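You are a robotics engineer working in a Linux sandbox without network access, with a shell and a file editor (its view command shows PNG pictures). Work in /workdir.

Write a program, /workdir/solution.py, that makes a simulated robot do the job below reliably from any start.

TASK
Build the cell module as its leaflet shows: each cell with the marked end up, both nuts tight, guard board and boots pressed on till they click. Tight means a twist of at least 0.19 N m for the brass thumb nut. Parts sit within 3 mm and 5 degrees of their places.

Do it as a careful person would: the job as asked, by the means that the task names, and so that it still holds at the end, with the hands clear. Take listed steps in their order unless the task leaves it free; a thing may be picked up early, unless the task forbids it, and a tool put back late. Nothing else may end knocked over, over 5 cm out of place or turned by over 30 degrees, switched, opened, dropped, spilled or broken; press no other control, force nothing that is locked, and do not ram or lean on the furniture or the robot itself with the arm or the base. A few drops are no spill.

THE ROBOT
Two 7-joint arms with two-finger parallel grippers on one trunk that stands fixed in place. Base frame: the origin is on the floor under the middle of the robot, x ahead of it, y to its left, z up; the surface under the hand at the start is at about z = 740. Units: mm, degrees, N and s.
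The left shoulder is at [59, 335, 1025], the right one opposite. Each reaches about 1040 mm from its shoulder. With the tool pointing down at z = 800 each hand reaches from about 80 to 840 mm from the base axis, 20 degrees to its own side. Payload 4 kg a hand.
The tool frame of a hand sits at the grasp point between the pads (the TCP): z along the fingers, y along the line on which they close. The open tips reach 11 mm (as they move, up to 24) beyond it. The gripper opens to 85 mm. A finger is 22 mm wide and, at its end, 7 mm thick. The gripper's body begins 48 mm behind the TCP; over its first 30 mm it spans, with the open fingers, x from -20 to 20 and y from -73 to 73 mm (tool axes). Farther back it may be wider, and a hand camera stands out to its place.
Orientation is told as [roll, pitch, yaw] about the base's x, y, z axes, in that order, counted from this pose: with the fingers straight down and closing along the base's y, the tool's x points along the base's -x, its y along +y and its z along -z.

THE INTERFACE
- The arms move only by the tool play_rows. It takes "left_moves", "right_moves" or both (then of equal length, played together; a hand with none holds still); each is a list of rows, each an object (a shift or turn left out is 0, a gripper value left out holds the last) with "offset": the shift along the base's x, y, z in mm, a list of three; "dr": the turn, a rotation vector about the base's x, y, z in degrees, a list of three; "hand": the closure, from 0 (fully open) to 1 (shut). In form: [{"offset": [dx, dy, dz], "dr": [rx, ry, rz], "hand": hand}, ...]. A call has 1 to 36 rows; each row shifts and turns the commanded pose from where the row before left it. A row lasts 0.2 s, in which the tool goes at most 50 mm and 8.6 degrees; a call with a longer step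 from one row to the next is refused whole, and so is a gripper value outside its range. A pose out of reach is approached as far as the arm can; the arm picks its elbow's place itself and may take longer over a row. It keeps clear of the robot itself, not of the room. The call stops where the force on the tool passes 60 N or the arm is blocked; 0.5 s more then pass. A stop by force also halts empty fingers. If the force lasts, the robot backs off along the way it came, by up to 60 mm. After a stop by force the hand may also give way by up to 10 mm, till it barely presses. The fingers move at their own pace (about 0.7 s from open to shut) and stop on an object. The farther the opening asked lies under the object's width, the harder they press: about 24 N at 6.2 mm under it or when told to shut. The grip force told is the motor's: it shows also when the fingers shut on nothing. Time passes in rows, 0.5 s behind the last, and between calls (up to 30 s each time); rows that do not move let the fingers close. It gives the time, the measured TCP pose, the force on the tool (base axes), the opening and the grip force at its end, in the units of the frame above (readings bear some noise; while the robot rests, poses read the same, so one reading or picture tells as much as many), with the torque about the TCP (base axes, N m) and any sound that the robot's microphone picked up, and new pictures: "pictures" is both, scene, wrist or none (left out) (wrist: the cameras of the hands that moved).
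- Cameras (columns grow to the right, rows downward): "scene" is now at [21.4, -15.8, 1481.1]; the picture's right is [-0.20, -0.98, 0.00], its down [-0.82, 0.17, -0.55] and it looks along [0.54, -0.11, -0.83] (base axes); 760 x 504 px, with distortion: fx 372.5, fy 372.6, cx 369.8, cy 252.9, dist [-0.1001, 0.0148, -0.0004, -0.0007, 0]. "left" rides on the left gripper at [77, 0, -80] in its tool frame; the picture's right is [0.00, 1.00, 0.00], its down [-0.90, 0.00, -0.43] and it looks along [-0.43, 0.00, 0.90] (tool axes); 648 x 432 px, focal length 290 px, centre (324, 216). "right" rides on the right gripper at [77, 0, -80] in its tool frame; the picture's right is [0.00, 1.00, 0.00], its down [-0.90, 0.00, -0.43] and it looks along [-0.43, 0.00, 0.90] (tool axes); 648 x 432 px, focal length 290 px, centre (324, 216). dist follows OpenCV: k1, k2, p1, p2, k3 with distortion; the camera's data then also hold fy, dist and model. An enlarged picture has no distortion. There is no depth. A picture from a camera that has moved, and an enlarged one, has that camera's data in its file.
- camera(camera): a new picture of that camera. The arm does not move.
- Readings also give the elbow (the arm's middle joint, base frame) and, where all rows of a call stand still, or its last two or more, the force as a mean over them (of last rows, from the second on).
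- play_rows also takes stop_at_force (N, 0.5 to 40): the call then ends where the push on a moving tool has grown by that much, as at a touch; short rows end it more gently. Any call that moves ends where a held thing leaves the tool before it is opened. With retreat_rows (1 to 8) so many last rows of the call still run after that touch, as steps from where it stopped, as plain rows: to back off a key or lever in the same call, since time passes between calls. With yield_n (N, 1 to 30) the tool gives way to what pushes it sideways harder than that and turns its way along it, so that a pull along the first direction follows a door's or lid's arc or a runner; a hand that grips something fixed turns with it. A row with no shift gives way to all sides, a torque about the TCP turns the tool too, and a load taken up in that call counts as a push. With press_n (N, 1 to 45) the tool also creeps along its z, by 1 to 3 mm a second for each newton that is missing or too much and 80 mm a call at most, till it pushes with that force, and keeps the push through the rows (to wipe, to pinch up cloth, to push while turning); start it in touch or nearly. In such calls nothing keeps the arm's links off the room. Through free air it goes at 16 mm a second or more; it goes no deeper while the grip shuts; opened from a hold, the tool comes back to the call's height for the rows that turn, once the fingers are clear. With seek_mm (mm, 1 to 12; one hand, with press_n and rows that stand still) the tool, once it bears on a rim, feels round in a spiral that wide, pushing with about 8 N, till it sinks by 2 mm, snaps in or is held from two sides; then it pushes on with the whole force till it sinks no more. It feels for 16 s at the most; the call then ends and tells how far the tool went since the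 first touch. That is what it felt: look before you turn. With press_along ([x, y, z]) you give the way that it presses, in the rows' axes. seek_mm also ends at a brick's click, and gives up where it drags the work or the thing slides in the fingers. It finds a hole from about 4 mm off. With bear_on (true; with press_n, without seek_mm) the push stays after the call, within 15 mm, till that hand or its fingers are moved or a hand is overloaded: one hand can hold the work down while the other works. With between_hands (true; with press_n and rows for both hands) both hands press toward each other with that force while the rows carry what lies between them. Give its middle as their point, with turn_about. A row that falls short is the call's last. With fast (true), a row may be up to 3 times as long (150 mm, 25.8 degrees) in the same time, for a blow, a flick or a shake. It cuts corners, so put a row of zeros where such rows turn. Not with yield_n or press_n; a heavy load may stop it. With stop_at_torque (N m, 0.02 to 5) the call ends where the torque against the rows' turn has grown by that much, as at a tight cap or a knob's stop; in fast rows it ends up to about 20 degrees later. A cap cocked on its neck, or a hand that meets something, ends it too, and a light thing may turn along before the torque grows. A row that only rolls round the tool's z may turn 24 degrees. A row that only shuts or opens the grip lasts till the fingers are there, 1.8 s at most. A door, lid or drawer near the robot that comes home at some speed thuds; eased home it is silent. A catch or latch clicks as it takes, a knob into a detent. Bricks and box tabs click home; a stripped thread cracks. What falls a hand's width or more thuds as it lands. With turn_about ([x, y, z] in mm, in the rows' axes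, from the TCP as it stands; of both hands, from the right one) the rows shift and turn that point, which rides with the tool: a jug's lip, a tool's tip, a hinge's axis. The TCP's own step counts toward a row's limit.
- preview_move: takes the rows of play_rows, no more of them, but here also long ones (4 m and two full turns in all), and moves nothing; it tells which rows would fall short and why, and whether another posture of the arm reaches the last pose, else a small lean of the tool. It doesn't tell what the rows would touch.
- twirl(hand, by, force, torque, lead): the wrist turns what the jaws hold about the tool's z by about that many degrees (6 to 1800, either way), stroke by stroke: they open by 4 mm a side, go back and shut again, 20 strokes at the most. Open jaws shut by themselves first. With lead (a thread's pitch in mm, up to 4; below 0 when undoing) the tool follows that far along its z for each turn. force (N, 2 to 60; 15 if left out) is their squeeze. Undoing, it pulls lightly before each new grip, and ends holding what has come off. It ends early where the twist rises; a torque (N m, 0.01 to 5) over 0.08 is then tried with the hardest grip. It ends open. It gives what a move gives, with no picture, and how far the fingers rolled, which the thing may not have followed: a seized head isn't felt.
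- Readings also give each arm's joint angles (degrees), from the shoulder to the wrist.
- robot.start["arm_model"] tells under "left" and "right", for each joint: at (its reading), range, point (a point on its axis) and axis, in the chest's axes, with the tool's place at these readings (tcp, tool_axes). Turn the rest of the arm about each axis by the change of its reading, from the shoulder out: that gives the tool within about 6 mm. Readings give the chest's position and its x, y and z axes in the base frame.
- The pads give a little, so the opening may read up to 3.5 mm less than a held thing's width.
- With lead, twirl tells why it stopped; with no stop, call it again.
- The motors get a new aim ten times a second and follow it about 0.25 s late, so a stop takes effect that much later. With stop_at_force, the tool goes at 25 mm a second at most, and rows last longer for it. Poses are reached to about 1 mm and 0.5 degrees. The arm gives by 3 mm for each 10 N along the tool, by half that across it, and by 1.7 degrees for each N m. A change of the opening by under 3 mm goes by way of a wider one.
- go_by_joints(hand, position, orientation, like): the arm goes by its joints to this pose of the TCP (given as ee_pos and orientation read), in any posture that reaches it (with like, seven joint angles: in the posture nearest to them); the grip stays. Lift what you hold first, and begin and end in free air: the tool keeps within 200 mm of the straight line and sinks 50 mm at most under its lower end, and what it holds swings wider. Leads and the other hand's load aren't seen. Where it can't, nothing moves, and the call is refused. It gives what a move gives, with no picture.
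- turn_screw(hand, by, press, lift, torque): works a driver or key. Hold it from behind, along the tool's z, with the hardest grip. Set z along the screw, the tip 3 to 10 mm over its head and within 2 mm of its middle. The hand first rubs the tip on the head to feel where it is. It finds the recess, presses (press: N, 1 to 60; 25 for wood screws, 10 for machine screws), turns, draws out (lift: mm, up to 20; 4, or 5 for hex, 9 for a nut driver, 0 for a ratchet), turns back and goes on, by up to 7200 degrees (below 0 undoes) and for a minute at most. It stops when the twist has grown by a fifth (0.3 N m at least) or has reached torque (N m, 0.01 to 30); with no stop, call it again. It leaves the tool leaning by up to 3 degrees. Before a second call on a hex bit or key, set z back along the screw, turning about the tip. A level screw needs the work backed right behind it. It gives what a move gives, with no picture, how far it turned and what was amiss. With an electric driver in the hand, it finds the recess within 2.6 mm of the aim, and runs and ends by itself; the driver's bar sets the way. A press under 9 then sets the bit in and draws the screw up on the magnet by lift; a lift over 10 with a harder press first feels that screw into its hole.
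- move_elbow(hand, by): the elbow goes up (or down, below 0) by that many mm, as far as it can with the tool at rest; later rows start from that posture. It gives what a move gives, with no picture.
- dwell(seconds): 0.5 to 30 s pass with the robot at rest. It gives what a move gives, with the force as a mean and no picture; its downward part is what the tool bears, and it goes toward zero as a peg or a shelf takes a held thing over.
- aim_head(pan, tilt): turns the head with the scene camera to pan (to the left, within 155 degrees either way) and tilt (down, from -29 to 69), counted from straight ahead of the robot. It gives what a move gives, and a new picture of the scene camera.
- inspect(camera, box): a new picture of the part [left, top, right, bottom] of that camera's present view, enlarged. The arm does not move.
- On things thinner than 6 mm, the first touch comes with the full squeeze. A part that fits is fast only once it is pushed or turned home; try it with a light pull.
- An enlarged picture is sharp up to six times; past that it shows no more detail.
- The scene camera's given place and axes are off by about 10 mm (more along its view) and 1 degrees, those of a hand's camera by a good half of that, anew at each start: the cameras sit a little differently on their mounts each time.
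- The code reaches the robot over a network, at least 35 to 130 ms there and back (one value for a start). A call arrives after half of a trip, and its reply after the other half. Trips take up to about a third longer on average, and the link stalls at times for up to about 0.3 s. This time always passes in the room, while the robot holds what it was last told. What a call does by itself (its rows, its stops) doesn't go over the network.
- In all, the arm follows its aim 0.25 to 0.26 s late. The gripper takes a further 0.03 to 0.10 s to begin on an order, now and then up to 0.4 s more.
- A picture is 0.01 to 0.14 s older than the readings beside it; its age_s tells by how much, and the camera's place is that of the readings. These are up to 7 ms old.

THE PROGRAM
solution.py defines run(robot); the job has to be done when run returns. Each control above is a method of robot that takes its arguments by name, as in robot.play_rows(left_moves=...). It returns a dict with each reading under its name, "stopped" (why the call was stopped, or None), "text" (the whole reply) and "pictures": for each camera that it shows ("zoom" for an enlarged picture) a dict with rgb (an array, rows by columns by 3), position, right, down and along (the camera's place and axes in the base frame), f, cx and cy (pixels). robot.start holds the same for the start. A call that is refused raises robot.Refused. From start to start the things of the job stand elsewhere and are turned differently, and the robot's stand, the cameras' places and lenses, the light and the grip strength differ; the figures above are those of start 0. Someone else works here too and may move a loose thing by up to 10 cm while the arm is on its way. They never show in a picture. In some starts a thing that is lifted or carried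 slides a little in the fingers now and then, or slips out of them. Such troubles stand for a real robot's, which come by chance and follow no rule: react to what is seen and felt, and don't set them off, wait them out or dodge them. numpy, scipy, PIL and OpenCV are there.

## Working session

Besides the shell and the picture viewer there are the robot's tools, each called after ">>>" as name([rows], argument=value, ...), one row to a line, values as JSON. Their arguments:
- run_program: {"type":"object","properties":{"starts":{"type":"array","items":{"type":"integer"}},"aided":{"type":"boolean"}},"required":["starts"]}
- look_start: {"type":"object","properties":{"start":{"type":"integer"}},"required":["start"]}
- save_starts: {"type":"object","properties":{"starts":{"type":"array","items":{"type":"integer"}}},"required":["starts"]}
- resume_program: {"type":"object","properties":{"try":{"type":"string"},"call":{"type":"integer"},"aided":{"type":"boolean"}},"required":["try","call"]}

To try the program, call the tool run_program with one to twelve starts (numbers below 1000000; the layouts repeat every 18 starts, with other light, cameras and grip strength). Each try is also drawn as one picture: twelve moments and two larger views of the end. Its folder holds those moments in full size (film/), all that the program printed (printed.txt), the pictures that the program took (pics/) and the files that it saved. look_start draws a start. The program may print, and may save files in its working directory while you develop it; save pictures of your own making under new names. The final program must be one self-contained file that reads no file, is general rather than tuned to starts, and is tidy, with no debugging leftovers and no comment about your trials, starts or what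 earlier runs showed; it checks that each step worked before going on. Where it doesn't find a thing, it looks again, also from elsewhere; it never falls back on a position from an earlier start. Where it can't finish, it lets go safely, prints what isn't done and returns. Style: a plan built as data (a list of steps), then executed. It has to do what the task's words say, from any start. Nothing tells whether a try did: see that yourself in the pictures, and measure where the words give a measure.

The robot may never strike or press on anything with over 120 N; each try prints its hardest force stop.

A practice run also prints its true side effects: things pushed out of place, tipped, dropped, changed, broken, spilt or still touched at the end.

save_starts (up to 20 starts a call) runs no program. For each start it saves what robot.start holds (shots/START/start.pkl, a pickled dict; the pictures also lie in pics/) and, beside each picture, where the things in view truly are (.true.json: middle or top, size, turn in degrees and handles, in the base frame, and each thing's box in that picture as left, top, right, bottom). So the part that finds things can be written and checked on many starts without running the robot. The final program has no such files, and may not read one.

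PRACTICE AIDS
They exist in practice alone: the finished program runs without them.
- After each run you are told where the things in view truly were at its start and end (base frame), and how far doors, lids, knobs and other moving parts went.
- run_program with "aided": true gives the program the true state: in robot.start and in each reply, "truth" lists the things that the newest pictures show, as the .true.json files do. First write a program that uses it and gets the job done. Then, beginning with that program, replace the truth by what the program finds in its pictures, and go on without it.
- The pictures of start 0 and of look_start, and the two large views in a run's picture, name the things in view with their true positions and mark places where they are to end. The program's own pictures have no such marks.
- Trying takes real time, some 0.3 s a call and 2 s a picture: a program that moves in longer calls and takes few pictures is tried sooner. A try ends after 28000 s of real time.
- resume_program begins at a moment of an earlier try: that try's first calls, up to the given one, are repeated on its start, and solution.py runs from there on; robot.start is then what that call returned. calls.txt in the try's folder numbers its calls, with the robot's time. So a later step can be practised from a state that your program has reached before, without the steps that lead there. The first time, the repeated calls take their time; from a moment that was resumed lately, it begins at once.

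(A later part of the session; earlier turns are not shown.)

```bash
cd /workdir && cat src/c_vision.py
```

```text
# ---------------------------------------------------------------- pictures

CAMERA_MOUNT = pose((77, 0, -80), rot(-25.5 * Y) @ rot(90 * Z))
FAR, NEAR = (5, 4, 3, 2, 1.2, 0.8), (3, 2, 1.2, 0.8)
LOOSE, SLIDING = (20, 20, 20, 30, 30, 30), (10, 10, 0.02, 0.01, 0.01, 5)
STANCES = ('upright', 'lying', 'leaning')
HUES = {'red': (-20, 11, 0.4), 'copper': (11, 29, 0.35), 'brass': (29, 48, 0.35), 'yellow': (41, 62, 0.35),
        'green': (105, 158, 0.28), 'teal': (158, 195, 0.2), 'blue': (200, 225, 0.25)}


class Item:
    """A thing on the table or in the module."""

    def __init__(self, kind, frame):
        self.kind, self.pose, self.model = kind, frame, MODELS[kind]

    @property
    def centre(self):
        return apply(self.pose, self.model.middle)

    @property
    def solids(self):
        return self.model.solids.moved(self.pose)

    def has_room(self, things, leeway=0):
        """Whether it keeps out of the table and the other things. It may stand in the mat's tray."""
        core = apply(self.pose, self.model.core)
        firm = solids_of(thing for thing in things if thing.kind != 'mat' or self.kind not in IN_TRAY)
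        return core[:, 2].min() > TABLE - 2 - leeway and firm.near(self.centre, self.model.radius).distance(core).min() > -0.5 - leeway


def solids_of(things, but=None):
    return Solids.union(thing.solids for thing in things if thing is not but)


class Camera:
    """What is learnt about a camera: how it sits on its mount, and its colour cast."""

    def __init__(self):
        self.correction = np.eye(4)
        self.balance = np.ones(3, np.float32)


class View:
    """A picture with the place of its camera."""

    def __init__(self, camera, picture, mount=None, blockers=Solids.union([])):
        self.camera, self.rgb, self.blockers = camera, picture['rgb'], blockers
        axes = Rotation.from_matrix(np.column_stack([picture[k] for k in ('right', 'down', 'along')])).as_matrix()
        self.given = pose(picture['position'], axes) if mount is None else mount
        self.f, self.centre = picture['f'], np.array([picture['cx'], picture['cy']]) - 0.5
        self.size = np.array(self.rgb.shape[1::-1])

    @property
    def frame(self):
        return self.given @ self.camera.correction

    @property
    def eye(self):
        return self.frame[:3, 3]

    def project(self, points):
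        """Pixels and depths of points."""
        local = apply(inverse(self.frame), points)
        depth = np.maximum(local[..., 2], 1)
        return local[..., :2] * (self.f / depth[..., None]) + self.centre, depth

    def plane(self, corner, scale):
        """The mapping to pixels from a level grid with this corner and spacing."""
        to_ray = self.frame[:3, :3].T @ np.column_stack([X * scale, Y * scale, corner - self.eye])
        return np.array([[self.f, 0, self.centre[0]], [0, self.f, self.centre[1]], [0, 0, 1]]) @ to_ray

    def shows(self, pixels, margin=2):
        return ((pixels > margin) & (pixels < self.size - 1 - margin)).all(axis=-1)

    @cached_property
    def tones(self):
        """Log brightness and two colour differences: edges look alike in light and in shade."""
        logs = np.log(cv2.GaussianBlur(self.rgb.astype(np.float32), (0, 0), 0.7) + 25)
        return logs @ np.float32([[0.3, 0.5, 0.2], [0.8, -0.8, 0], [0.4, 0.4, -0.8]]).T

    @cached_property
    def colours(self):
        """For each pixel, one bit for each of COLOURS that it may be."""
        smooth = cv2.GaussianBlur(self.rgb, (0, 0), 0.7) * self.camera.balance
        hue, strength, value = cv2.split(cv2.cvtColor(smooth, cv2.COLOR_RGB2HSV))
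        masks = {name: ((hue - low) % 360 < high - low) & (strength > least) & (strength * value > 0.09)
                 for name, (low, high, least) in HUES.items()}
        patch = np.ones((int(26 * self.f / (self.eye[2] - TABLE)) | 1,) * 2)
        masks['black'] = (value < 0.55) & (strength * value < 0.1)
        masks['grey'] = (value > 0.42) & (strength < 0.25)
        masks['metal'] = masks['grey'] | masks['black'] | masks['blue']
        masks['dark'] = masks['black'] & (value < 0.72 * cv2.morphologyEx(value, cv2.MORPH_CLOSE, patch))
        masks['white'] = masks['grey'] & (value > np.maximum(1.22 * cv2.morphologyEx(value, cv2.MORPH_OPEN, patch), 1))
        return sum(masks[name].astype(np.uint16) << bit for bit, name in enumerate(COLOURS) if name)


Matches = namedtuple('Matches', 'points normals errors weights samples')


def in_sight(item, view, points, facing, others):
    """Indices of those points of an item that the view shows."""
    samples = np.flatnonzero(facing & view.shows(view.project(points)[0]))
    if len(samples) == 0:
        return samples
    sight = item.centre + unit(view.eye - item.centre) * np.arange(0, 300, 20)[:, None]
    nearby = Solids.union([others, view.blockers]).near(sight, item.model.radius + 12)
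    return samples[~Solids.union([item.solids, nearby]).hides(points[samples], view.eye)]


def match_edges(item, view, reach, others):
    """Looks across each visible edge of an item, up to reach mm, for the edge in the picture."""
    model, eye = item.model, view.eye
    local, facing = model.outline(apply(inverse(item.pose), eye))
    points = apply(item.pose, local)
    samples = in_sight(item, view, points + unit(eye - points) * np.minimum(model.limbs, 3)[:, None], facing, others)
    if len(samples) < 8:
        return None
    points = points[samples]
    pixels = view.project(points)[0]
    normals = unit(np.cross(model.tangents[samples] @ item.pose[:3, :3].T, points - eye))
    across = unit((normals @ view.frame[:3, :3])[:, :2])
    scale = dot(view.project(points + 0.1 * normals)[0] - pixels, across) / 0.1
    span = max(reach * np.median(scale), 2.0)
    steps = np.arange(-np.ceil(span) - 2, np.ceil(span) + 2.1, 0.5)
    line = pixels[:, None] + across[:, None] * steps[:, None]
    strips = np.array([cv2.remap(view.tones, (line + side * across[:, None, ::-1] * [1, -1]).astype(np.float32), None,
                                 cv2.INTER_LINEAR, borderMode=cv2.BORDER_REPLICATE) for side in (-1.2, 0, 1.2)])
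    slope = length((strips[:, :, 2:] - strips[:, :, :-2]).mean(axis=0))
    slope *= slope ** 2 / (slope ** 2 + 0.7 * length(strips[2] - strips[0])[:, 1:-1] ** 2 + 1e-9)
    left, middle, right, steps = slope[:, :-2], slope[:, 1:-1], slope[:, 2:], steps[2:-2]
    merit = ((middle >= left) & (middle > right)) * middle / (middle + 0.08) * np.exp(-0.7 * (steps / span) ** 2)
    row, best = np.arange(len(samples)), merit.argmax(axis=1)
    left, middle, right = left[row, best], middle[row, best], right[row, best]
    found = steps[best] + 0.25 * np.clip((right - left) / np.maximum(2 * middle - left - right, 1e-6), -1, 1)
    weights = (merit[row, best] > 0) * middle ** 2 / (middle ** 2 + 0.025 ** 2)
    return Matches(points, normals * scale[:, None], found, weights, samples)


def refine(groups, views, things, reaches=NEAR, slack=LOOSE, axes=np.eye(3), cameras=()):
    """Fits groups of items, each moving as one body, and the mounts of the given cameras to the edges in the views.

    things may hide them; slack is how far a group may be off, in mm along the three axes and in degrees about them.
    """
    others = {item: solids_of(things, item) for group in groups for item in group}
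    prior = np.concatenate([np.tile(slack, len(groups)), np.tile(LOOSE, len(cameras))]) ** -2.0
    total = np.zeros(len(prior))
    for reach in reaches:
        blocks = []
        for (index, group), view in itertools.product(enumerate(groups), views):
            for found in filter(None, (match_edges(item, view, reach, others[item]) for item in group)):
                rows = np.zeros((len(found.errors), len(prior) // 6, 2, 3))
                rows[:, index] = sensitivity(found, group[0].centre) @ axes
                if view.camera in cameras:
                    rows[:, len(groups) + cameras.index(view.camera)] = -sensitivity(found, view.eye) @ view.frame[:3, :3]
                noise = np.hypot(0.5, 0.25 * reach * length(found.normals))
                blocks.append((rows.reshape(len(noise), -1) / noise[:, None], found.errors / noise, found.weights))
        if not blocks:
            return
        rows, errors, weights = map(np.concatenate, zip(*blocks))
        step = np.zeros(len(prior))
        for width in (3, 2, 1.5, 1):
            trust = weights / (1 + ((errors - rows @ step) / width) ** 2) ** 2
            step = np.linalg.solve(rows.T @ (rows * trust[:, None]) + np.diag(prior), rows.T @ (errors * trust) - prior * total)
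        total += step
        for group, change in zip(groups, step.reshape(-1, 6)):
            motion = pose(group[0].centre + axes @ change[:3], rot(axes @ change[3:])) @ pose(-group[0].centre)
            for item in group:
                item.pose = motion @ item.pose
        for camera, change in zip(cameras, step.reshape(-1, 6)[len(groups):]):
            camera.correction = camera.correction @ pose(change[:3], rot(change[3:]))


def sensitivity(found, pivot):
    """By how many pixels each matched edge moves for a millimetre of shift and a degree of turn about a pivot."""
    return np.stack([found.normals, np.radians(np.cross(found.points - pivot, found.normals))], axis=1)


def table_features(view, middle):
    """Corner features of a view laid flat on the table: places there, descriptors and rays."""
    axes, scale = view.frame[:3, :3], 0.8
    corners = (np.array([[0, 0], [1, 0], [0, 1], [1, 1]]) * view.size - view.centre) / view.f
    rays = np.column_stack([corners, np.ones(4)]) @ axes.T
    ground = view.eye + rays * ((TABLE + 20 - view.eye[2]) / np.minimum(rays[:, 2:], -0.2))
    low, high = (np.clip(end, middle - 480, middle + 480) for end in (ground.min(axis=0), ground.max(axis=0)))
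    to_ray = axes.T @ np.column_stack([X * scale, Y * scale, [low[0], low[1], TABLE + 20] - view.eye])
    to_pixel = np.array([[view.f, 0, view.centre[0]], [0, view.f, view.centre[1]], [0, 0, 1]]) @ to_ray
    grey = np.uint8(255 * (cv2.cvtColor(view.rgb, cv2.COLOR_RGB2GRAY) / 255) ** 0.7)
    size = tuple(int(side) + 16 for side in (high - low)[:2] / scale)
    flat, inside = (cv2.warpPerspective(image, to_pixel, size, flags=cv2.INTER_LINEAR | cv2.WARP_INVERSE_MAP, borderMode=mode)
                    for image, mode in ((grey, cv2.BORDER_REPLICATE), (np.ones_like(grey), cv2.BORDER_CONSTANT)))
    sift = cv2.SIFT_create(contrastThreshold=0.015)
    spots = {(*k.pt, k.size, k.octave) for k in sift.detect(flat, cv2.erode(inside, np.ones((15, 15)))) if k.size < 20}
    spots, descriptors = sift.compute(flat, [cv2.KeyPoint(x, y, width, 0, 0, octave) for x, y, width, octave in sorted(spots)])
    spots = np.reshape([(k.pt[0] - 0.25, k.pt[1] - 0.25, 1) for k in spots], (-1, 3))
    return spots[:, :2] * scale + low[:2], descriptors, unit(spots @ to_ray.T)


def calibrate_mounts(views, middle):
    """Finds the camera corrections with which the rays to the same features meet."""
    cameras = list(dict.fromkeys(view.camera for view in views))
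    features = [table_features(view, middle) for view in views]
    pairs = []
    for (i, a), (j, b) in itertools.combinations(enumerate(features), 2):
        if length(views[i].eye - views[j].eye) < 20 or min(len(a[0]), len(b[0])) < 2:
            continue
        close = np.uint8(length(a[0][:, None] - b[0]) < 70)
        for best in cv2.BFMatcher().knnMatch(a[1], b[1], 2, mask=close):
            if len(best) == 2 and best[0].distance < min(220, 0.75 * best[1].distance):
                pairs.append((i, j, a[2][best[0].queryIdx], b[2][best[0].trainIdx]))
    first, second, first_ray, second_ray = map(np.array, zip(*pairs))
    given, owner = np.array([view.given for view in views]), [cameras.index(view.camera) for view in views]

    def corrections(values):
        return pose(values.reshape(-1, 6)[:, :3], rot(values.reshape(-1, 6)[:, 3:] / 10))

    def misses(values):
        frames = given @ corrections(values)[owner]
        a, b = frames[first], frames[second]
        normal = unit(np.cross(dot(a[:, :3, :3], first_ray[:, None]), dot(b[:, :3, :3], second_ray[:, None])))
        return np.append(dot(b[:, :3, 3] - a[:, :3, 3], normal), 0.02 * values)

    values = np.zeros(6 * len(cameras))
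    for width in (5, 2, 1, 0.5, 0.25):
        values = least_squares(misses, values, loss='cauchy', f_scale=width, max_nfev=30).x
    for camera, correction in zip(cameras, corrections(values)):
        camera.correction = correction


def balance_colours(views):
    """Scales each camera's colours so that the table comes out a neutral grey of 1."""
    for camera in {view.camera for view in views}:
        pixels = np.concatenate([view.rgb[::6, ::6].reshape(-1, 3) for view in views if view.camera is camera]) + 1.0
        weakest = pixels.min(axis=1)
        camera.balance = np.float32(1 / np.median(pixels[weakest > 0.68 * np.percentile(weakest, 85)], axis=0))


def agreement(item, views, things):
    """How well an item's edges and its colours agree with the views, each from 0 to 1; None if it is out of sight."""
    edges, colours, hits = [], [], []
    model, others = item.model, solids_of(things, item)
    skin, normals = apply(item.pose, model.skin), model.normals @ item.pose[:3, :3].T
    for view in views:
        found = match_edges(item, view, 1, others)
        if found is None:
            continue
        edges.append(found.weights * np.exp(-found.errors ** 2 / (0.8 + 0.3 * dot(found.normals, found.normals))))
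        samples = in_sight(item, view, skin, (dot(normals, unit(view.eye - skin)) > 0.3) & (model.colours > 0), others)
        column, row = np.round(view.project(skin[samples])[0]).astype(int).T
        colours.append(model.colours[samples])
        hits.append(view.colours[row, column] >> shaded(model.colours, normals)[samples] & 1)
    if not edges:
        return None
    edges, colours, hits = map(np.concatenate, (edges, colours, hits))
    shares = [(hits[colours == colour].sum() + 1) / (np.sum(colours == colour) + 2) for colour in {*colours, model.key}]
    return edges.sum() / (len(edges) + 20), (np.mean(shares) + min(shares)) / 2


def shaded(colours, normals):
    """White shows as such only where the light falls on it."""
    return np.where((colours == COLOURS.index('white')) & (normals[:, 2] < 0.6), COLOURS.index('grey'), colours)


def quality(item, views, things):
    return np.prod(agreement(item, views, things) or 0)


def stance_of(frame):
    return 'upright' if abs(frame[2, 2]) > 0.99 else 'lying' if abs(frame[2, 2]) < 0.1 else 'leaning'


class Finder:
    """Finds parts in a region by the share of the views that see each colour at each place in space."""

    GRID = 2.5

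    def __init__(self, views, middle, half):
        self.views, self.corner = views, middle[:2] - half
        self.size = tuple(int(2 * side / self.GRID) for side in np.broadcast_to(half, 2))
        self.layers = {}

    def layer(self, level):
        """For each colour and each place at one height, the percentage of the views that see it there."""
        if level not in self.layers:
            counts = np.zeros((len(COLOURS), *self.size[::-1]), np.uint8)
            for view in self.views:
                bits = cv2.warpPerspective(view.colours | 1, view.plane((*self.corner, TABLE + level * self.GRID), self.GRID),
                                           self.size, flags=cv2.INTER_NEAREST | cv2.WARP_INVERSE_MAP)
                for colour, count in enumerate(counts):
                    count += bits & 1 << colour > 0
            self.layers[level] = np.uint8(counts * (100 / np.float32(counts[0] + 0.4)))
        return self.layers[level]

    @staticmethod
    def template(model, axes):
        """Places round a turned model's middle, the colour to be seen at each, and its weight."""
        normals = model.normals @ axes.T
        bare = (normals[:, 2] > -0.2) & (model.colours > 0) & ~model.solids.hides(model.skin, 5000 * axes[2])
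        points, normals = (model.skin[bare] - model.middle) @ axes.T, normals[bare]
        colours, key = shaded(model.colours[bare], normals), points[model.colours[bare] == model.key]
        shares = {colour: np.sum(colours == colour) ** 0.15 for colour in set(colours) if COLOURS[colour] not in ('grey', 'metal')}
        rows = []
        for colour, share in shares.items():
            picked = np.random.default_rng(0).permutation(np.flatnonzero(colours == colour))[:int(20 + model.radius / 3)]
            rows += [(points[i] - normals[i] * (1, 1, 0), colour, share / sum(shares.values()) / len(picked)) for i in picked]
        outward = ring(1, 0.4 / (1 + model.radius / 100))
        for out in outward:
            rows.append((key[np.argmax(key @ (out + 0.1 * Z) - 0.05 * length(key[:, :2]))] + out * (4 + model.radius / 60),
                         model.key, -0.5 / len(outward)))
        return rows

    def score(self, model, axes, height):
        total = np.zeros(self.size[::-1], np.float32)
        rows, columns = total.shape
        for point, colour, weight in self.template(model, axes):
            x, y, level = np.round((point + Z * (height - TABLE)) / self.GRID).astype(int)
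            if abs(x) < columns and abs(y) < rows:
                total[max(-y, 0):rows - y, max(-x, 0):columns - x] += (
                    np.float32(weight / 100) * self.layer(level)[colour, max(y, 0):rows + y, max(x, 0):columns + x])
        return total

    def guesses(self, model, frames, known):
        """For the likeliest places in turn, poses that a part may have there; frames are the heights and orientations to try."""
        spots = np.dstack(np.meshgrid(*map(np.arange, self.size))) * self.GRID + self.corner
        floor = Relief(solids_of(known)).under(spots)
        scores = np.array([np.float16(self.score(model, frame[:3, :3], frame[2, 3]) * (floor < frame[2, 3] + 3)) for frame in frames])
        best = scores.max(axis=0).astype(np.float32)
        while best.max() > 0.15:
            row, column = np.unravel_index(best.argmax(), best.shape)
            away = length(spots - spots[row, column])
            best *= np.where(away < 6 + model.radius / 10, 0, np.where(away < 6 + model.radius, 0.7, 1))
            patch = slice(max(row - 2, 0), row + 3), slice(max(column - 2, 0), column + 3)
            around, poses = scores[(..., *patch)].reshape(len(frames), -1), []
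            for index in np.argsort(-around.max(axis=1)):
                frame = shifted(frames[index], (*spots[patch].reshape(-1, 2)[around[index].argmax()], 0)) @ pose(-model.middle)
                if all(model.turn_between(frame, other) > 600 / model.radius for other in poses):
                    poses.append(frame)
                if len(poses) > 90 / model.radius:
                    break
            yield poses

    def settle(self, item, known):
        """The part fitted to the views from a guess, either way up, with its quality."""
        refine([[item]], self.views, known, (16, 12, 12, 8, 8, 6) if item.model.radius > 100 else (8, 6), SLIDING)
        refine([[item]], self.views, known, FAR)
        trials = [item]
        if item.model.round:
            trials.append(Item(item.kind, item.pose @ item.model.flip))
            refine([[trial] for trial in trials], self.views, known)
        return max(((trial.has_room(known) * quality(trial, self.views, known) * (1 + 0.05 * trial.pose[2, 2]), trial)
                    for trial in trials), key=lambda pair: pair[0])

    def find(self, kind, count, known, stances=STANCES, heights=None):
        """Up to count parts of a kind that are none of the known things, the best ones first."""
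        model, stock, sure, likely = MODELS[kind], KIT[kind], [], []
        frames = [pose(Z * (TABLE + height - ((model.hull - model.middle) @ axes[2]).min()), axes)
                  for height in heights or stock.heights for axes in stock.orientations]
        for pool in filter(None, ([frame for frame in frames if stance_of(frame) == stance] for stance in stances)):
            places = ([item for item in (Item(kind, frame) for frame in poses) if item.has_room(known + sure, 4)]
                      for poses in itertools.islice(self.guesses(model, pool, known + sure), 100))
            for place in itertools.islice(filter(None, places), count - len(sure) + 5):
                merit, item = max((self.settle(item, known + sure) for item in place), key=lambda pair: pair[0])
                if merit > stock.sure and stance_of(item.pose) != 'leaning':
                    sure.append(item)
                elif merit > 0.55 * stock.sure:
                    likely.append((merit, item))
                if len(sure) == count:
                    return sure
        for _, item in sorted(likely, key=lambda pair: -pair[0]):
            if len(sure) < count and item.has_room(sure):
                sure.append(item)
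        return sure
```

```bash
cd /workdir && cat src/d_robot.py src/e_bench.py
```

```text
# ---------------------------------------------------------------- the robot

DOWN = np.diag([-1.0, 1, -1])
FOCAL, HALF_PICTURE, WIDE_BOX = 290, np.array([324, 216]), (122, 0, 527, 270)
WIDE_SIGHT = CAMERA_MOUNT @ pose(axes=rot(15.6 * X))
PICK_PLAY, RELEASE_PLAY = 10, 5
WRIST = Model(None, 7, [rod(82, -145, -97), rod(102, -360, -137), box(29, 40, -126, -80, None, -41.5),
                        box(41, 36, -121, -79, None, 82.5), box(38, 36, -131, -97, None, 54), box(49, 98, -175, -137, None, 56.5)])


def tip_reach(opening):
    """How far the finger tips reach beyond the TCP."""
    return np.sqrt(57.15 ** 2 - (opening / 2 - 4.8) ** 2) - 33


@lru_cache
def gripper(opening):
    """The palm and the fingers with their links, in the tool's frame."""
    pad, tip = opening / 2, tip_reach(opening)
    elbow = min(57 + 0.6 * pad, 71)
    blocks = [(22, pad, pad + 7.5, tip - 38, tip), (15, pad + 7.5, pad + 14, tip - 38, tip - 6.5),
              (28, pad, pad + 21.5, tip - 55, tip - 38), (28, pad + 21.5, (pad + 31 + elbow) / 2, tip - 70, tip - 43),
              (39, (pad + 6) / 2, pad + 15, tip - 70, tip - 40), (39, 0, elbow, -100, min(tip - 70, -50))]
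    return Model(None, 4, [box(across, outer - inner, back, front, None, 0, side * (inner + outer) / 2)
                           for across, inner, outer, back, front in blocks for side in (-1, 1)])


def line(start, offset, stride):
    """Poses from a start to an offset from it, at most a stride apart."""
    return shifted(start, np.linspace(0, 1, int(length(offset) / stride) + 2)[:, None] * offset)


class Trouble(Exception):
    """A step did not go as planned."""


class Rig:
    """The robot's controls and its newest readings."""

    def __init__(self, robot):
        self.robot, self.readings = robot, dict(robot.start)
        self.head, self.camera = np.add(self.readings['chest position'], (20, 0, 455)), Camera()
        self.arms = [Arm(self, 'left', 1), Arm(self, 'right', -1)]
        self.cameras = [self.camera, *(arm.camera for arm in self.arms)]

    def call(self, control, **arguments):
        try:
            reply = getattr(self.robot, control)(**arguments)
        except self.robot.Refused as refusal:
            raise Trouble(f'{control} was refused: {refusal}') from None
        self.readings.update(reply)
        return reply

    def zoom(self, camera, box):
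        return self.call('inspect', camera=camera, box=[int(side) for side in box])['pictures']['zoom']

    def overview(self, pan, tilt, boxes):
        self.call('aim_head', pan=float(pan), tilt=float(tilt))
        return [View(self.camera, self.zoom('scene', box)) for box in boxes]


class Arm:
    """One arm with its gripper and camera."""

    def __init__(self, rig, name, side):
        self.rig, self.name, self.side = rig, name, side
        self.camera = Camera()
        self.load = self.width = self.in_hand = None
        model = rig.readings['arm_model'][name]
        joints = np.array([*model['point'][1::2], model['tcp']])
        self.shoulder = joints[0] + rig.readings['chest position']
        self.upper, self.fore, self.hand = length(np.diff(joints, axis=0))
        self.rest = pose(self.shoulder + (340, side * 170, 60), rot(side * 90 * Z) @ DOWN)

    def read(self, reading):
        return np.array(self.rig.readings[f'{self.name}_{reading}'], float)

    @property
    def pose(self):
        return pose(self.read('ee_pos'), Rotation.from_euler('xyz', self.read('orientation'), degrees=True).as_matrix() @ DOWN)

    @property
    def opening(self):
        return float(self.read('opening'))

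    @property
    def roll(self):
        """The last joint's angle; the two arms count it in mirrored ways."""
        return -self.side * self.read('joint angles')[6]

    def posture(self, tool):
        """Stretch of the arm, and bend and roll of the wrist, with the elbow up and a little outward."""
        along = tool[..., :3, 2]
        span = tool[..., :3, 3] - self.hand * along - self.shoulder
        stretch, ahead = length(span), unit(span)
        sideways = unit(np.cross(Z, ahead))
        foot = np.clip((self.upper ** 2 + stretch ** 2 - self.fore ** 2) / (2 * stretch), 0, self.upper)[..., None]
        upward = 0.94 * np.cross(ahead, sideways) + 0.34 * self.side * sideways
        forearm = span - ahead * foot - upward * np.sqrt(self.upper ** 2 - foot ** 2)
        roll = np.degrees(np.arctan2(dot(forearm, tool[..., :3, 1]), dot(forearm, tool[..., :3, 0])))
        return stretch, angle(forearm, along), roll

    def strain(self, tool):
        """0 for an easy posture, 1 and more for one that is too near a joint's limit."""
        stretch, bend, roll = self.posture(tool)
        return np.maximum.reduce([0 * bend, (stretch - 670) / 52, (350 - stretch) / 70, (bend - 98) / 14,
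                                  (45 - bend) / 22, (np.abs(roll) - 120) / 35])

    @property
    def outline(self):
        """Points all over the hand and what it holds, in the tool's frame."""
        load = [apply(self.in_hand, self.load.model.hull)] if self.load else []
        return np.vstack([gripper(round(self.opening)).hull, WRIST.hull, *load])

    def course(self, goal, stride=45):
        """The tool's poses from here to the goal, a row apart, rolling the way that the wrist allows."""
        start = self.pose
        lean = swing(start[:3, 2], goal[:3, 2])
        twist = rotvec((lean @ start[:3, :3]).T @ goal[:3, :3])[2]
        if gap(start, goal)[1] > 15:
            twist += 360 * np.round((self.roll - self.posture(goal)[2] - twist) / 360)
        count = int(max(gap(start, goal)[0] / stride, (length(rotvec(lean)) + abs(twist)) / 8.3)) + 1
        part = np.linspace(0, 1, count + 1)[:, None]
        return pose(start[:3, 3] + part * (goal - start)[:3, 3], rot(part * rotvec(lean)) @ start[:3, :3] @ rot(part * twist * Z))

    def play(self, poses, opening=None, **options):
        """Plays the steps between the poses and returns the reply."""
        grip = {} if opening is None else {'hand': float(np.clip(1 - opening / 85, 0, 1))}
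        rows = [{'offset': (b - a)[:3, 3].tolist(), 'dr': rotvec(b[:3, :3] @ a[:3, :3].T).tolist(), **grip}
                for a, b in zip(poses, poses[1:])]
        for first in range(0, len(rows), 36):
            reply = self.rig.call('play_rows', **{f'{self.name}_moves': rows[first:first + 36]}, **options)
            self.follow_load()
            if reply['stopped']:
                break
        return reply

    def follow_load(self):
        if self.load:
            self.load.pose = self.pose @ self.in_hand
            if self.opening < self.width - 6:
                lost, self.load = self.load, None
                raise Trouble(f'the {lost.kind} slipped out of the fingers')

    def follow(self, poses, opening=None):
        """Goes through free air along the poses and comes to rest at the last one."""
        for tolerance in (20, 4):
            stopped = self.play([*poses, poses[-1], poses[-1]], opening)['stopped']
            distance, turn = gap(self.pose, poses[-1])
            if stopped or distance > tolerance or turn > tolerance:
                raise Trouble(f"the {self.name} arm fell short by {distance:.0f} mm ({stopped or 'out of reach'})")
            if distance < 4 and turn < 2:
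                return
            poses = self.course(poses[-1])

    def move(self, goal, stride=45):
        self.follow(self.course(goal, stride))

    def feel(self, offset, force, stride=2):
        """Goes slowly by an offset; returns whether it met something on the way."""
        return bool(self.play(line(self.pose, offset, stride), stop_at_force=force)['stopped'])

    def press(self, direction, force, seconds, **options):
        """Creeps along a direction till it pushes with a force, having given way to any push from the side."""
        push = self.read('mean force')
        eased = shifted(self.pose, 0.2 * (push - direction * (push @ direction)) * (length(np.cross(push, direction)) > 1.5))
        return self.play([self.pose] + [eased] * int(np.clip(seconds / 0.2, 4, 36)), press_n=force, press_along=direction.tolist(), **options)

    def set_fingers(self, opening):
        self.play([self.pose] * 4, opening)

    def take(self, item, width):
        """Shuts the fingers on an item."""
        self.set_fingers(width - 9)
        if not -4.5 < self.opening - width < 2:
            raise Trouble(f'the fingers did not get hold of the {item.kind}')
        self.load, self.width, self.in_hand = item, width, inverse(self.pose) @ item.pose

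    def let_go(self):
        self.load = None
        self.play([self.pose, shifted(self.pose, 0.2 * self.read('mean force'))])
        self.set_fingers(self.width + RELEASE_PLAY)

    def view(self, points=None):
        """An enlarged picture that frames the points, or else all that lies ahead of the fingers."""
        mount, box = self.pose @ CAMERA_MOUNT, WIDE_BOX
        if points is not None:
            local = apply(inverse(mount), points)
            pixels = np.clip(FOCAL * local[:, :2] / np.maximum(local[:, 2:], 1), -HALF_PICTURE, HALF_PICTURE)
            half = HALF_PICTURE * np.clip((np.ptp(pixels, axis=0) / HALF_PICTURE).max() / 2 + 0.15, 0.3, 1)
            middle = np.clip((pixels.min(axis=0) + pixels.max(axis=0)) / 2 + HALF_PICTURE, half, 2 * HALF_PICTURE - half)
            box = *(middle - half), *(middle + half)
        return View(self.camera, self.rig.zoom(self.name, box), mount, gripper(round(self.opening)).solids.moved(self.pose))

    def viewpoints(self, target, heading, slant, distance):
        """Tool poses from which the camera looks at a target; first those that are easy and nearest to the wanted direction."""
        tilts = [(a, b, 0) for a, b in itertools.product(range(-48, 49, 8), repeat=2) if np.hypot(a, b) < 50]
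        axes = (rot(tilts)[:, None] @ DOWN @ rot(np.arange(0, 360, 15)[:, None] * Z)).reshape(-1, 3, 3)
        tools = pose(target - distance * axes[:, :, 2], axes) @ inverse(WIDE_SIGHT)
        strain, lean = self.strain(tools), angle(tools[:, :3, 2], -Z)
        miss = angle(axes[:, :, 2], rot(heading * Z) @ rot(-slant * Y) @ -Z)
        order = np.argsort(3 * miss + 20 * strain + lean + np.abs(self.posture(tools)[2] - self.roll) / 20)
        return tools[order[(strain[order] < 0.8) & (lean[order] < 45)]]


# ---------------------------------------------------------------- the bench

SURVEY = [(30, 170, -50, 25), (70, 60, 0, 25), (-230, 140, 20, 20), (-150, 30, 110, 25),
          (-180, 210, 200, 25), (80, 170, 160, 8), (40, 220, 80, 30)]
SCENE_TILES = [(x, y, x + 205, y + 136) for x in (175, 360) for y in (135, 255)]
LANDMARKS = ('mat', 'base', 'cover', 'holder', 'cell', 'plate', 'nut')
TALLEST_LOOSE = TABLE + 78


class Bench:
    """What is known to be on the table, and how the arms get about over it."""

    def __init__(self, rig):
        self.rig = rig
        self.things, self.module = [], []

    @property
    def base(self):
        return self.module[0]

    def loose(self, kind):
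        return [thing for thing in self.things if thing.kind == kind and thing not in self.module]

    def missing(self, kind):
        return KIT[kind].count - sum(thing.kind == kind for thing in self.things)

    def relief(self, but=None):
        return Relief(solids_of(self.things, but))

    def travel(self, arm, goal, opening=None):
        """Takes an arm up, over everything and down to a pose, with the other arm out of the way."""
        for other in self.rig.arms:
            if other is not arm and goal is not arm.rest and gap(other.pose, other.rest)[0] > 30:
                self.travel(other, other.rest)
        course = arm.course(goal)
        points = apply(course, arm.outline)
        lack = np.maximum(self.relief(arm.load).under(points, 30), TALLEST_LOOSE) + 12 - points[..., 2]
        course[:, 2, 3] = np.maximum(course[:, 2, 3], (course[:, 2, 3] + lack.max(axis=1)).max())
        rise, descent = (line(a, (b - a)[:3, 3], 35) for a, b in ((arm.pose, course[0]), (course[-1], goal)))
        arm.follow([*rise, *course, *descent], opening)

    def park(self):
        for arm in self.rig.arms:
            self.travel(arm, arm.rest)

    def tour(self, arm, sights, distance):
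        """Views of targets, each from about the wanted heading and slant."""
        views = []
        for target, heading, slant in sights:
            tools = arm.viewpoints(target, heading, slant, distance)[:200]
            points = apply(tools, np.vstack([gripper(85).hull[::4], WRIST.hull]))
            clear = (points[..., 2] > np.maximum(self.relief().under(points, 15), TALLEST_LOOSE) + 12).all(axis=1)
            for tool in tools[clear][:1]:
                self.travel(arm, tool, 85)
                views.append(arm.view())
        return views

    def spot_mat(self):
        """Roughly where the kit's mat lies."""
        for pan in (0, 25, -25):
            views = self.rig.overview(pan, 52, [(130, 90, 630, 422)])
            balance_colours(views)
            finder = Finder(views, 620 * X, np.array([400, 700]))
            blue = cv2.morphologyEx(finder.layer(2)[MODELS['mat'].key], cv2.MORPH_CLOSE, np.ones((3, 3)))
            for outline in cv2.findContours(blue, cv2.RETR_EXTERNAL, cv2.CHAIN_APPROX_SIMPLE)[0]:
                middle, sides, _ = cv2.minAreaRect(np.float32(outline * finder.GRID + finder.corner))
                if np.abs(sorted(sides) / MODELS['mat'].solids.halves[0, :2] - 2).max() < 0.4:
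                    return np.append(middle, TABLE)
        raise Trouble('the kit is not in sight')

    def survey_views(self, middle):
        """Pictures of the whole work place from the head and from both hands."""
        self.park()
        sight = middle - 70 * X - self.rig.head
        views = self.rig.overview(np.degrees(np.arctan2(sight[1], sight[0])), 90 - angle(sight, -Z), SCENE_TILES)
        for arm in self.rig.arms:
            views += self.tour(arm, [(middle + (x, y * arm.side, 15), heading * arm.side, slant) for x, y, heading, slant in SURVEY], 350)
        return views

    def first_survey(self):
        """Calibrates the cameras and finds everything."""
        self.park()
        self.middle = self.spot_mat()
        views = self.survey_views(self.middle)
        balance_colours(views)
        calibrate_mounts(views, self.middle)
        finder, landmarks = Finder(views, self.middle - 35 * X, np.array([355, 420])), []
        for kind in LANDMARKS:
            landmarks += finder.find(kind, KIT[kind].count, landmarks, ['upright'])
        for _ in range(2):
            refine([[item] for item in landmarks], views, landmarks, cameras=self.rig.cameras)
        self.take_stock(views, self.middle - 35 * X, np.array([355, 420]))
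        self.module = self.loose('base')
        for arm in self.rig.arms[::-1]:
            views += self.tour(arm, [(self.base.pose[:3, 3] + 20 * Z, heading * arm.side, 35) for heading in (0, -90, 180, 90)], 240)
        for _ in range(2):
            refine([[item] for item in self.things if item.kind in HOLDS or item is self.base], views, self.things, cameras=self.rig.cameras)

    def take_stock(self, views, middle, half):
        """Finds what is missing in a region."""
        finder = Finder(views, middle, half)
        for kind in filter(self.missing, KIT):
            found = finder.find(kind, self.missing(kind), self.things)
            if found and kind == 'mat':
                flat = pose((*found[0].pose[:2, 3], TABLE), swing(found[0].pose[:3, 2], Z) @ found[0].pose[:3, :3])
                found += [Item(name, flat @ place) for name, place in SURROUNDINGS.items()]
                refine([[item] for item in found[1:]], views, found, FAR, SLIDING)
            self.things += found
```

```bash
cd /workdir && cat src/f_job.py dev/harness.py dev/x_run.py
```

```text
# ---------------------------------------------------------------- grips

Hold = namedtuple('Hold', 'height heading width bites cost', defaults=[0])
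HOLDS = {
    'sensor': [Hold(39, 0, 12, (8, 5))],
    'cell': [Hold(height, 0, 21, (10, 7)) for height in (60, 10)],
    'sleeve': [Hold(height, 0, 16, (8, 5, 3)) for height in (43, 7)],
    'holder': [Hold(6, 0, 72, (4, 2.5))],
    'plate': [Hold(1, 0, 56, (5,)), Hold(1, 90, 48, (5,), 3)],
    'cover': [Hold(22, 0, 54, (7, 4)), Hold(32, 90, 30, (3, 1), 40)],
    'nut': [Hold(9, 0, 25, (6, 3))],
    'board': [Hold(9, 0, 32, (6, 4)), Hold(9, 90, 56, (6, 4), 3)],
    'red boot': [Hold(12, 0, 18, (7, 4))],
    'black boot': [Hold(12, 0, 18, (7, 4))],
}
EITHER_WAY_UP = ('sleeve', 'plate')
ROOMS = ((1, -0.7, 30), (2, 1, 12), (4, 2, 4), (7, 2, 0))
Grip = namedtuple('Grip', 'tool width lean cost')
Choice = namedtuple('Choice', 'cost arm item width pick place')


@lru_cache
def grips(kind):
    """The ways to hold a part: the tool's pose in its frame, leaning about the line on which the fingers close."""
    found = []
    for hold, lean in itertools.product(HOLDS[kind], range(-180, 180, 6)):
        axes, hand = rot(hold.heading * Z) @ rot(lean * Y) @ DOWN, Solids.union([gripper(hold.width + 2).solids, WRIST.solids])
        for rank, bite in enumerate(hold.bites):
            tool = pose(hold.height * Z + axes[:, 2] * (bite - tip_reach(hold.width)), axes)
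            if hand.distance(apply(inverse(tool), MODELS[kind].hull)).min() > 0:
                found.append(Grip(tool, hold.width, lean, hold.cost + 5 * rank))
    return found


def symmetries(kind):
    """The turns that leave a part as it was."""
    model = MODELS[kind]
    spins = pose(axes=rot(np.arange(0, 360, 10 if model.round else 180)[:, None] * Z))
    return np.vstack([spins, spins @ model.flip]) if kind in EITHER_WAY_UP else spins


def way_out(tool):
    """The direction nearest to straight up that runs along the pads."""
    across = tool[..., :3, 1]
    return unit(Z - across * across[..., 2:])


def awkwardness(arm, tools, width, play, relief):
    """The cost of tool poses by posture, lean and the room round the hand; infinite where it cannot be."""
    strain, lean = arm.strain(tools), angle(tools[..., :3, 2], -Z)
    crossing = np.maximum(-arm.side * tools[..., 1, 3], 0)
    cost, tightness = 25 * strain ** 2 + lean / 4 + (crossing / 80) ** 2, np.full(lean.shape, np.inf)
    outline = np.vstack([gripper(width).hull, gripper(width + play).hull, gripper(width + play).skin, WRIST.hull, WRIST.skin[::2]])
    for index in zip(*np.nonzero((strain < 1) & (lean < 62) & (np.abs(tools[..., 2, 1]) < 0.6) & (crossing < 280))):
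        points = apply(tools[index], outline)
        if abs(tools[index][2, 1]) > 0.1:
            points = np.vstack([points + way_out(tools[index]) * lift for lift in (0, 20, 45)])
        for margin, headroom, penalty in ROOMS:
            if (points[:, 2] - relief.under(points, margin)).min() < headroom:
                break
            tightness[index] = penalty
    return cost + tightness


# ---------------------------------------------------------------- the job

Step = namedtuple('Step', 'name kind seat entry finish')


class Builder:
    """Carries out the steps of the plan."""

    def __init__(self, robot):
        self.rig = Rig(robot)
        self.bench = Bench(self.rig)

    def choose(self, items, goal, straight=False):
        """The easiest way to take one of the items to a goal, or None."""
        choices = []
        for arm, item in itertools.product(self.rig.arms, items):
            ways = [grip for grip in grips(item.kind) if not (straight and grip.lean)]
            tools = symmetries(item.kind) @ np.array([grip.tool for grip in ways])[:, None]
            relief = self.bench.relief(item)
            for grip, turns in zip(ways, tools):
                if angle((goal @ turns)[:, :3, 2], -Z).min() > 62:
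                    continue
                picks = awkwardness(arm, item.pose @ turns, grip.width, PICK_PLAY, relief)
                if picks.min() + grip.cost < min([choice.cost for choice in choices], default=np.inf):
                    places = awkwardness(arm, goal @ turns, grip.width, RELEASE_PLAY, relief)
                    choices.append(Choice(grip.cost + picks.min() + places.min(), arm, item, grip.width, turns[picks.argmin()], turns[places.argmin()]))
        return min((choice for choice in choices if choice.cost < np.inf), key=lambda choice: choice.cost, default=None)

    def pick(self, choice):
        """Looks once more from close by, grips the part and lifts it."""
        bench, arm, item = self.bench, choice.arm, choice.item
        tool = item.pose @ choice.pick
        up = way_out(tool)
        bench.travel(arm, shifted(tool, 55 * up), choice.width + PICK_PLAY)
        views = [arm.view(apply(item.pose, item.model.hull))]
        refine([[item]], views, bench.things, FAR, (10, 10, 0.02, 0.01, 0.01, 0.01 if item.model.round and stance_of(item.pose) == 'upright' else 5))
        if quality(item, views, bench.things) < 0.25:
            raise Trouble(f'the {item.kind} is no longer where it was')
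        tool = item.pose @ choice.pick
        arm.move(shifted(tool, 28 * up))
        for _ in range(4):
            if gap(tool, arm.pose)[0] > 0.8 and arm.feel((tool - arm.pose)[:3, 3], 6, 5):
                break
        if gap(tool, arm.pose)[0] > 3:
            raise Trouble(f'the fingers met something on the way to the {item.kind}')
        item.pose = tool @ inverse(choice.place)
        arm.take(item, choice.width)
        arm.move(shifted(arm.pose, 25 * Z), 10)

    def measure(self, arm):
        """Fits the held part and the module to one picture."""
        bench, item = self.bench, arm.load
        views = [arm.view(apply(item.pose, item.model.hull)), arm.view(apply(bench.base.pose, bench.base.model.hull))]
        refine([[item]], views[:1], bench.things, FAR, (1, 1, 1, 0.5, 1, 0.5), arm.pose[:3, :3])
        arm.in_hand = inverse(arm.pose) @ item.pose
        refine([bench.module], views[1:], bench.things, NEAR, SLIDING)
        return views

    def fit(self, step):
        bench = self.bench
        choice = self.choose(bench.loose(step.kind), bench.base.pose @ shifted(step.seat, SHORT.get(step.kind, 0) * Z), step.kind == 'nut')
        if choice is None:
            raise Trouble(f'there is no way to grip the {step.kind}')
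        arm, item = choice.arm, choice.item
        self.pick(choice)

        def tool_at(height):
            return bench.base.pose @ shifted(step.seat, height * Z) @ inverse(arm.in_hand)

        hover = max(step.entry + 16, 45)
        bench.travel(arm, tool_at(hover))
        self.measure(arm)
        for height in (9, 4):
            arm.move(tool_at(step.entry + height), 15)
        getattr(self, step.finish)(arm, step)
        arm.let_go()
        arm.move(shifted(arm.pose, 60 * bench.base.pose[:3, 2]), 15)
        item.pose = bench.base.pose @ step.seat
        self.check(arm, item, step)
        bench.module.append(item)

    def height(self, arm, step):
        """How far the held part is above its seat."""
        return (inverse(self.bench.base.pose) @ arm.load.pose - step.seat)[2, 3]

    def set_in(self, arm, step):
        down, goal = -self.bench.base.pose[:3, 2], SHORT.get(step.kind, 0) + 2
        arm.press(down, 8, 0.8)
        stalls = 0
        while (height := self.height(arm, step)) > goal:
            if stalls == 3:
                raise Trouble(f'the {step.kind} does not go in')
            arm.press(down, 15 if stalls else 8, min(height, 30) / 16, **({'seek_mm': 3} if stalls == 2 else {}))
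            stalls += self.height(arm, step) > height - 1
        arm.press(down, 6, 0.8)

    def screw_on(self, arm, step):
        down = -self.bench.base.pose[:3, 2]
        arm.press(down, 5, 1.6)
        item = arm.load
        for _ in range(12):
            reply = self.rig.call('twirl', hand=arm.name, by=540, torque=0.26, lead=1.0)
            log(reply['text'] if reply['stopped'] or _ == 0 else '', arm.pose[:3, 3])
            views = [arm.view(apply(item.pose, item.model.hull))]
            refine([[item]], views, self.bench.things, FAR, (0.05, 0.05, 10, 0.01, 0.01, 0.01))
            log((inverse(self.bench.base.pose) @ item.pose)[:3, 3])
            if reply['stopped']:
                break
        arm.load = None
        self.rig.call('dwell', seconds=0.5)

    def press_on(self, arm, step):
        down = -self.bench.base.pose[:3, 2]
        arm.press(down, 8, 0.8)
        for force in (8, 12, 16, 20, 26, 32):
            if 'click' in arm.press(down, force, 0.8)['text']:
                break

    def check(self, arm, item, step):
        bench = self.bench
        views = [arm.view(apply(bench.base.pose, bench.base.model.hull))]
        refine([bench.module], views, bench.things, NEAR, SLIDING)
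        return views


SHORT = {'plate': 5.5}
PLAN = [
    Step('temperature sensor', 'sensor', pose((0, 0, 12)), 22, 'set_in'),
    *(Step('cell with + up', 'cell', pose((x, y, 12)), 22, 'set_in') for x in (-42, 14) for y in ROWS),
    *(Step('cell with - up', 'cell', pose((x, y, 12)) @ MODELS['cell'].flip, 22, 'set_in') for x in (-14, 42) for y in ROWS),
    *(Step('spacer sleeve', 'sleeve', pose((x, 0, 12)), 98, 'set_in') for x in POSTS),
    Step('upper holder', 'holder', pose((0, 0, 62)), 48, 'set_in'),
    *(Step('bus plate', 'plate', pose((x, 0, 82)), 9, 'set_in') for x in (-28, 28)),
    Step('clamp cover', 'cover', pose((0, 0, 74)), 36, 'set_in'),
    *(Step('thumb nut', 'nut', pose((x, 0, 100)), 10, 'screw_on') for x in POSTS),
    Step('guard board', 'board', pose((0, 0, 101)), 8, 'press_on'),
    *(Step(f'{colour} boot', f'{colour} boot', pose((*at, 15)), 16, 'press_on') for colour, at in TERMINALS.items()),
]

# ======== development harness ========
import pickle, sys, os, time, traceback, glob
np.set_printoptions(suppress=True, precision=2, linewidth=220)
LOG = dict(n=0, pic=0, t0=time.time(), out=None, B=None)
def log(*a):
    import re; print(re.sub(r'(?<=\S) +', ' ', ' '.join(map(str, a))).replace('[ ', '[').replace(' ]', ']').replace("'", ''), file=LOG['out'], flush=True)
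def yawtilt(p): return np.array([*np.degrees(np.arcsin(p[:2, 2].clip(-1, 1))), np.degrees(np.arctan2(p[1, 0], p[0, 0]))])
def draw(view, items, others=None, gamma=.75):
    im = (255 * (view.rgb[:, :, ::-1] / 255.) ** gamma).astype(np.uint8).copy()
    for it in items:
        l, f = it.model.outline(apply(inverse(it.pose), view.eye)); P = apply(it.pose, l)[f]
        P = P[~Solids.union([it.solids, view.blockers, solids_of(others or [], it)]).hides(P + unit(view.eye - P) * np.minimum(it.model.limbs[f], 3)[:, None], view.eye)]
        for u in view.project(P)[0]:
            if abs(u).max() < 5000: cv2.circle(im, (int(u[0] * 16), int(u[1] * 16)), 14, (255, 0, 255), -1, cv2.LINE_AA, 4)
    return im
_call = Rig.call
def call(self, control, **kw):
    LOG['n'] += 1
    r = _call(self, control, **kw)
    if control in ('play_rows', 'twirl', 'dwell', 'go_by_joints', 'move_elbow'):
        h = kw.get('hand') or ('left' if 'left_moves' in kw else 'right'); a = self.arms[h == 'right']
        rows = kw.get(h + '_moves', []); B = LOG['B']; rel = ''
        if B and B.bench.module and a.load:
            p = inverse(B.bench.base.pose) @ a.pose @ a.in_hand; rel = f"L{p[:3, 3].round(1)}{yawtilt(p).round(1)}"
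        snd = {k: v for k, v in r.items() if k not in KNOWN and not k.startswith(('left', 'right', 'stopped'))}
        log(f"  #{LOG['n']} t{r['time']:.0f} {h[0]} {control if not rows else len(rows)}", np.sum([x['offset'] for x in rows], 0).round(1) if rows else '', {k: v for k, v in kw.items() if 'moves' not in k and k not in ('hand', 'press_along')} or '',
            'F', np.round(r.get(h + '_mean force', a.read('ft_force')), 1), f"w{a.opening:.1f}", rel, ('STOP ' + str(r['stopped'])[:110]) if r['stopped'] else '', snd or '')
    return r
KNOWN = {'time', 'stopped', 'text', 'pictures', 'truth', 'chest position', 'chest axes', 'head pan, tilt'}
Rig.call = call
_refine = refine
def refine(groups, views, things, *a, **k):
    caller = sys._getframe(1).f_code.co_name
    before = [g[0].pose for g in groups]
    _refine(groups, views, things, *a, **k)
    if caller != 'settle' and len(groups) == 1:
        it = groups[0][0]; LOG['pic'] += 1
        d = it.pose[:3, :3] @ before[0][:3, :3].T
        log(f"  fit{LOG['pic']} {caller} {it.kind} at {it.centre.round(1)} moved {it.centre - apply(before[0], it.model.middle)} {rotvec(d)} agree {np.array(agreement(it, views, things) or 0)}")
        cv2.imwrite(f"fit{LOG['pic']:03d}.jpg", draw(views[0], groups[0], things), [1, 85])
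        if os.path.exists('/workdir/dev/KEEP'):
            pickle.dump(dict(views=[dict(rgb=v.rgb, given=v.frame, f=v.f, centre=v.centre, balance=v.camera.balance, blockers=(v.blockers.frames, v.blockers.halves, v.blockers.rounds)) for v in views],
                         things=[(t.kind, t.pose) for t in things], group=[things.index(t) for t in groups[0] if t in things], before=before[0]), open(f"fit{LOG['pic']:03d}.pkl", 'wb'))
def save_state(B, index):
    b = B.bench
    pickle.dump(dict(index=index, things=[(t.kind, t.pose) for t in b.things], module=[b.things.index(t) for t in b.module], middle=b.middle, model=B.rig.readings['arm_model'],
                     cams=[(c.correction, c.balance) for c in B.rig.cameras], n=LOG['n'], time=B.rig.readings['time'], at=[a.pose for a in B.rig.arms]), open(f'state{index:02d}.pkl', 'wb'))
    log(f"STATE {index} call {LOG['n']} real {time.time() - LOG['t0']:.0f}s cpu {time.process_time():.0f}s")
def begin(robot):
    LOG['out'] = open('out.txt', 'w'); cv2.setNumThreads(1)
    if robot.start['time'] < 1:
        B = LOG['B'] = Builder(robot)
        return B, None
    here = np.array([robot.start['left_ee_pos'], robot.start['right_ee_pos']])
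    S = [(pickle.load(open(f, 'rb')), f) for f in glob.glob('/workdir/runs/*/state*.pkl')]
    s, f = min(S, key=lambda sf: np.abs(np.array(sf[0]['at'])[:, :3, 3] - here).sum() + abs(sf[0]['time'] - robot.start['time']))
    log('resumed from', f, s['time'], robot.start['time'], np.array(s['at'])[:, :3, 3] - here)
    robot.start.setdefault('arm_model', s['model'])
    B = LOG['B'] = Builder(robot); b = B.bench
    b.things = [Item(*t) for t in s['things']]; b.module = [b.things[i] for i in s['module']]; b.middle = s['middle']; LOG['n'] = s['n']
    for c, (corr, bal) in zip(B.rig.cameras, s['cams']): c.correction, c.balance = corr, bal
    return B, s['index']
def run(robot):
    B, first = begin(robot)
    try:
        if first is None:
            B.bench.first_survey(); first = 0
            for t in B.bench.things: log(t.kind, t.centre, yawtilt(t.pose))
            for c in B.rig.cameras: log(c.correction[:3, 3], rotvec(c.correction[:3, :3]))
        for index in range(first, len(PLAN)):
            save_state(B, index); log('STEP', index, PLAN[index].name)
            B.fit(PLAN[index])
        B.bench.park()
    except Exception:
        log(traceback.format_exc())
```

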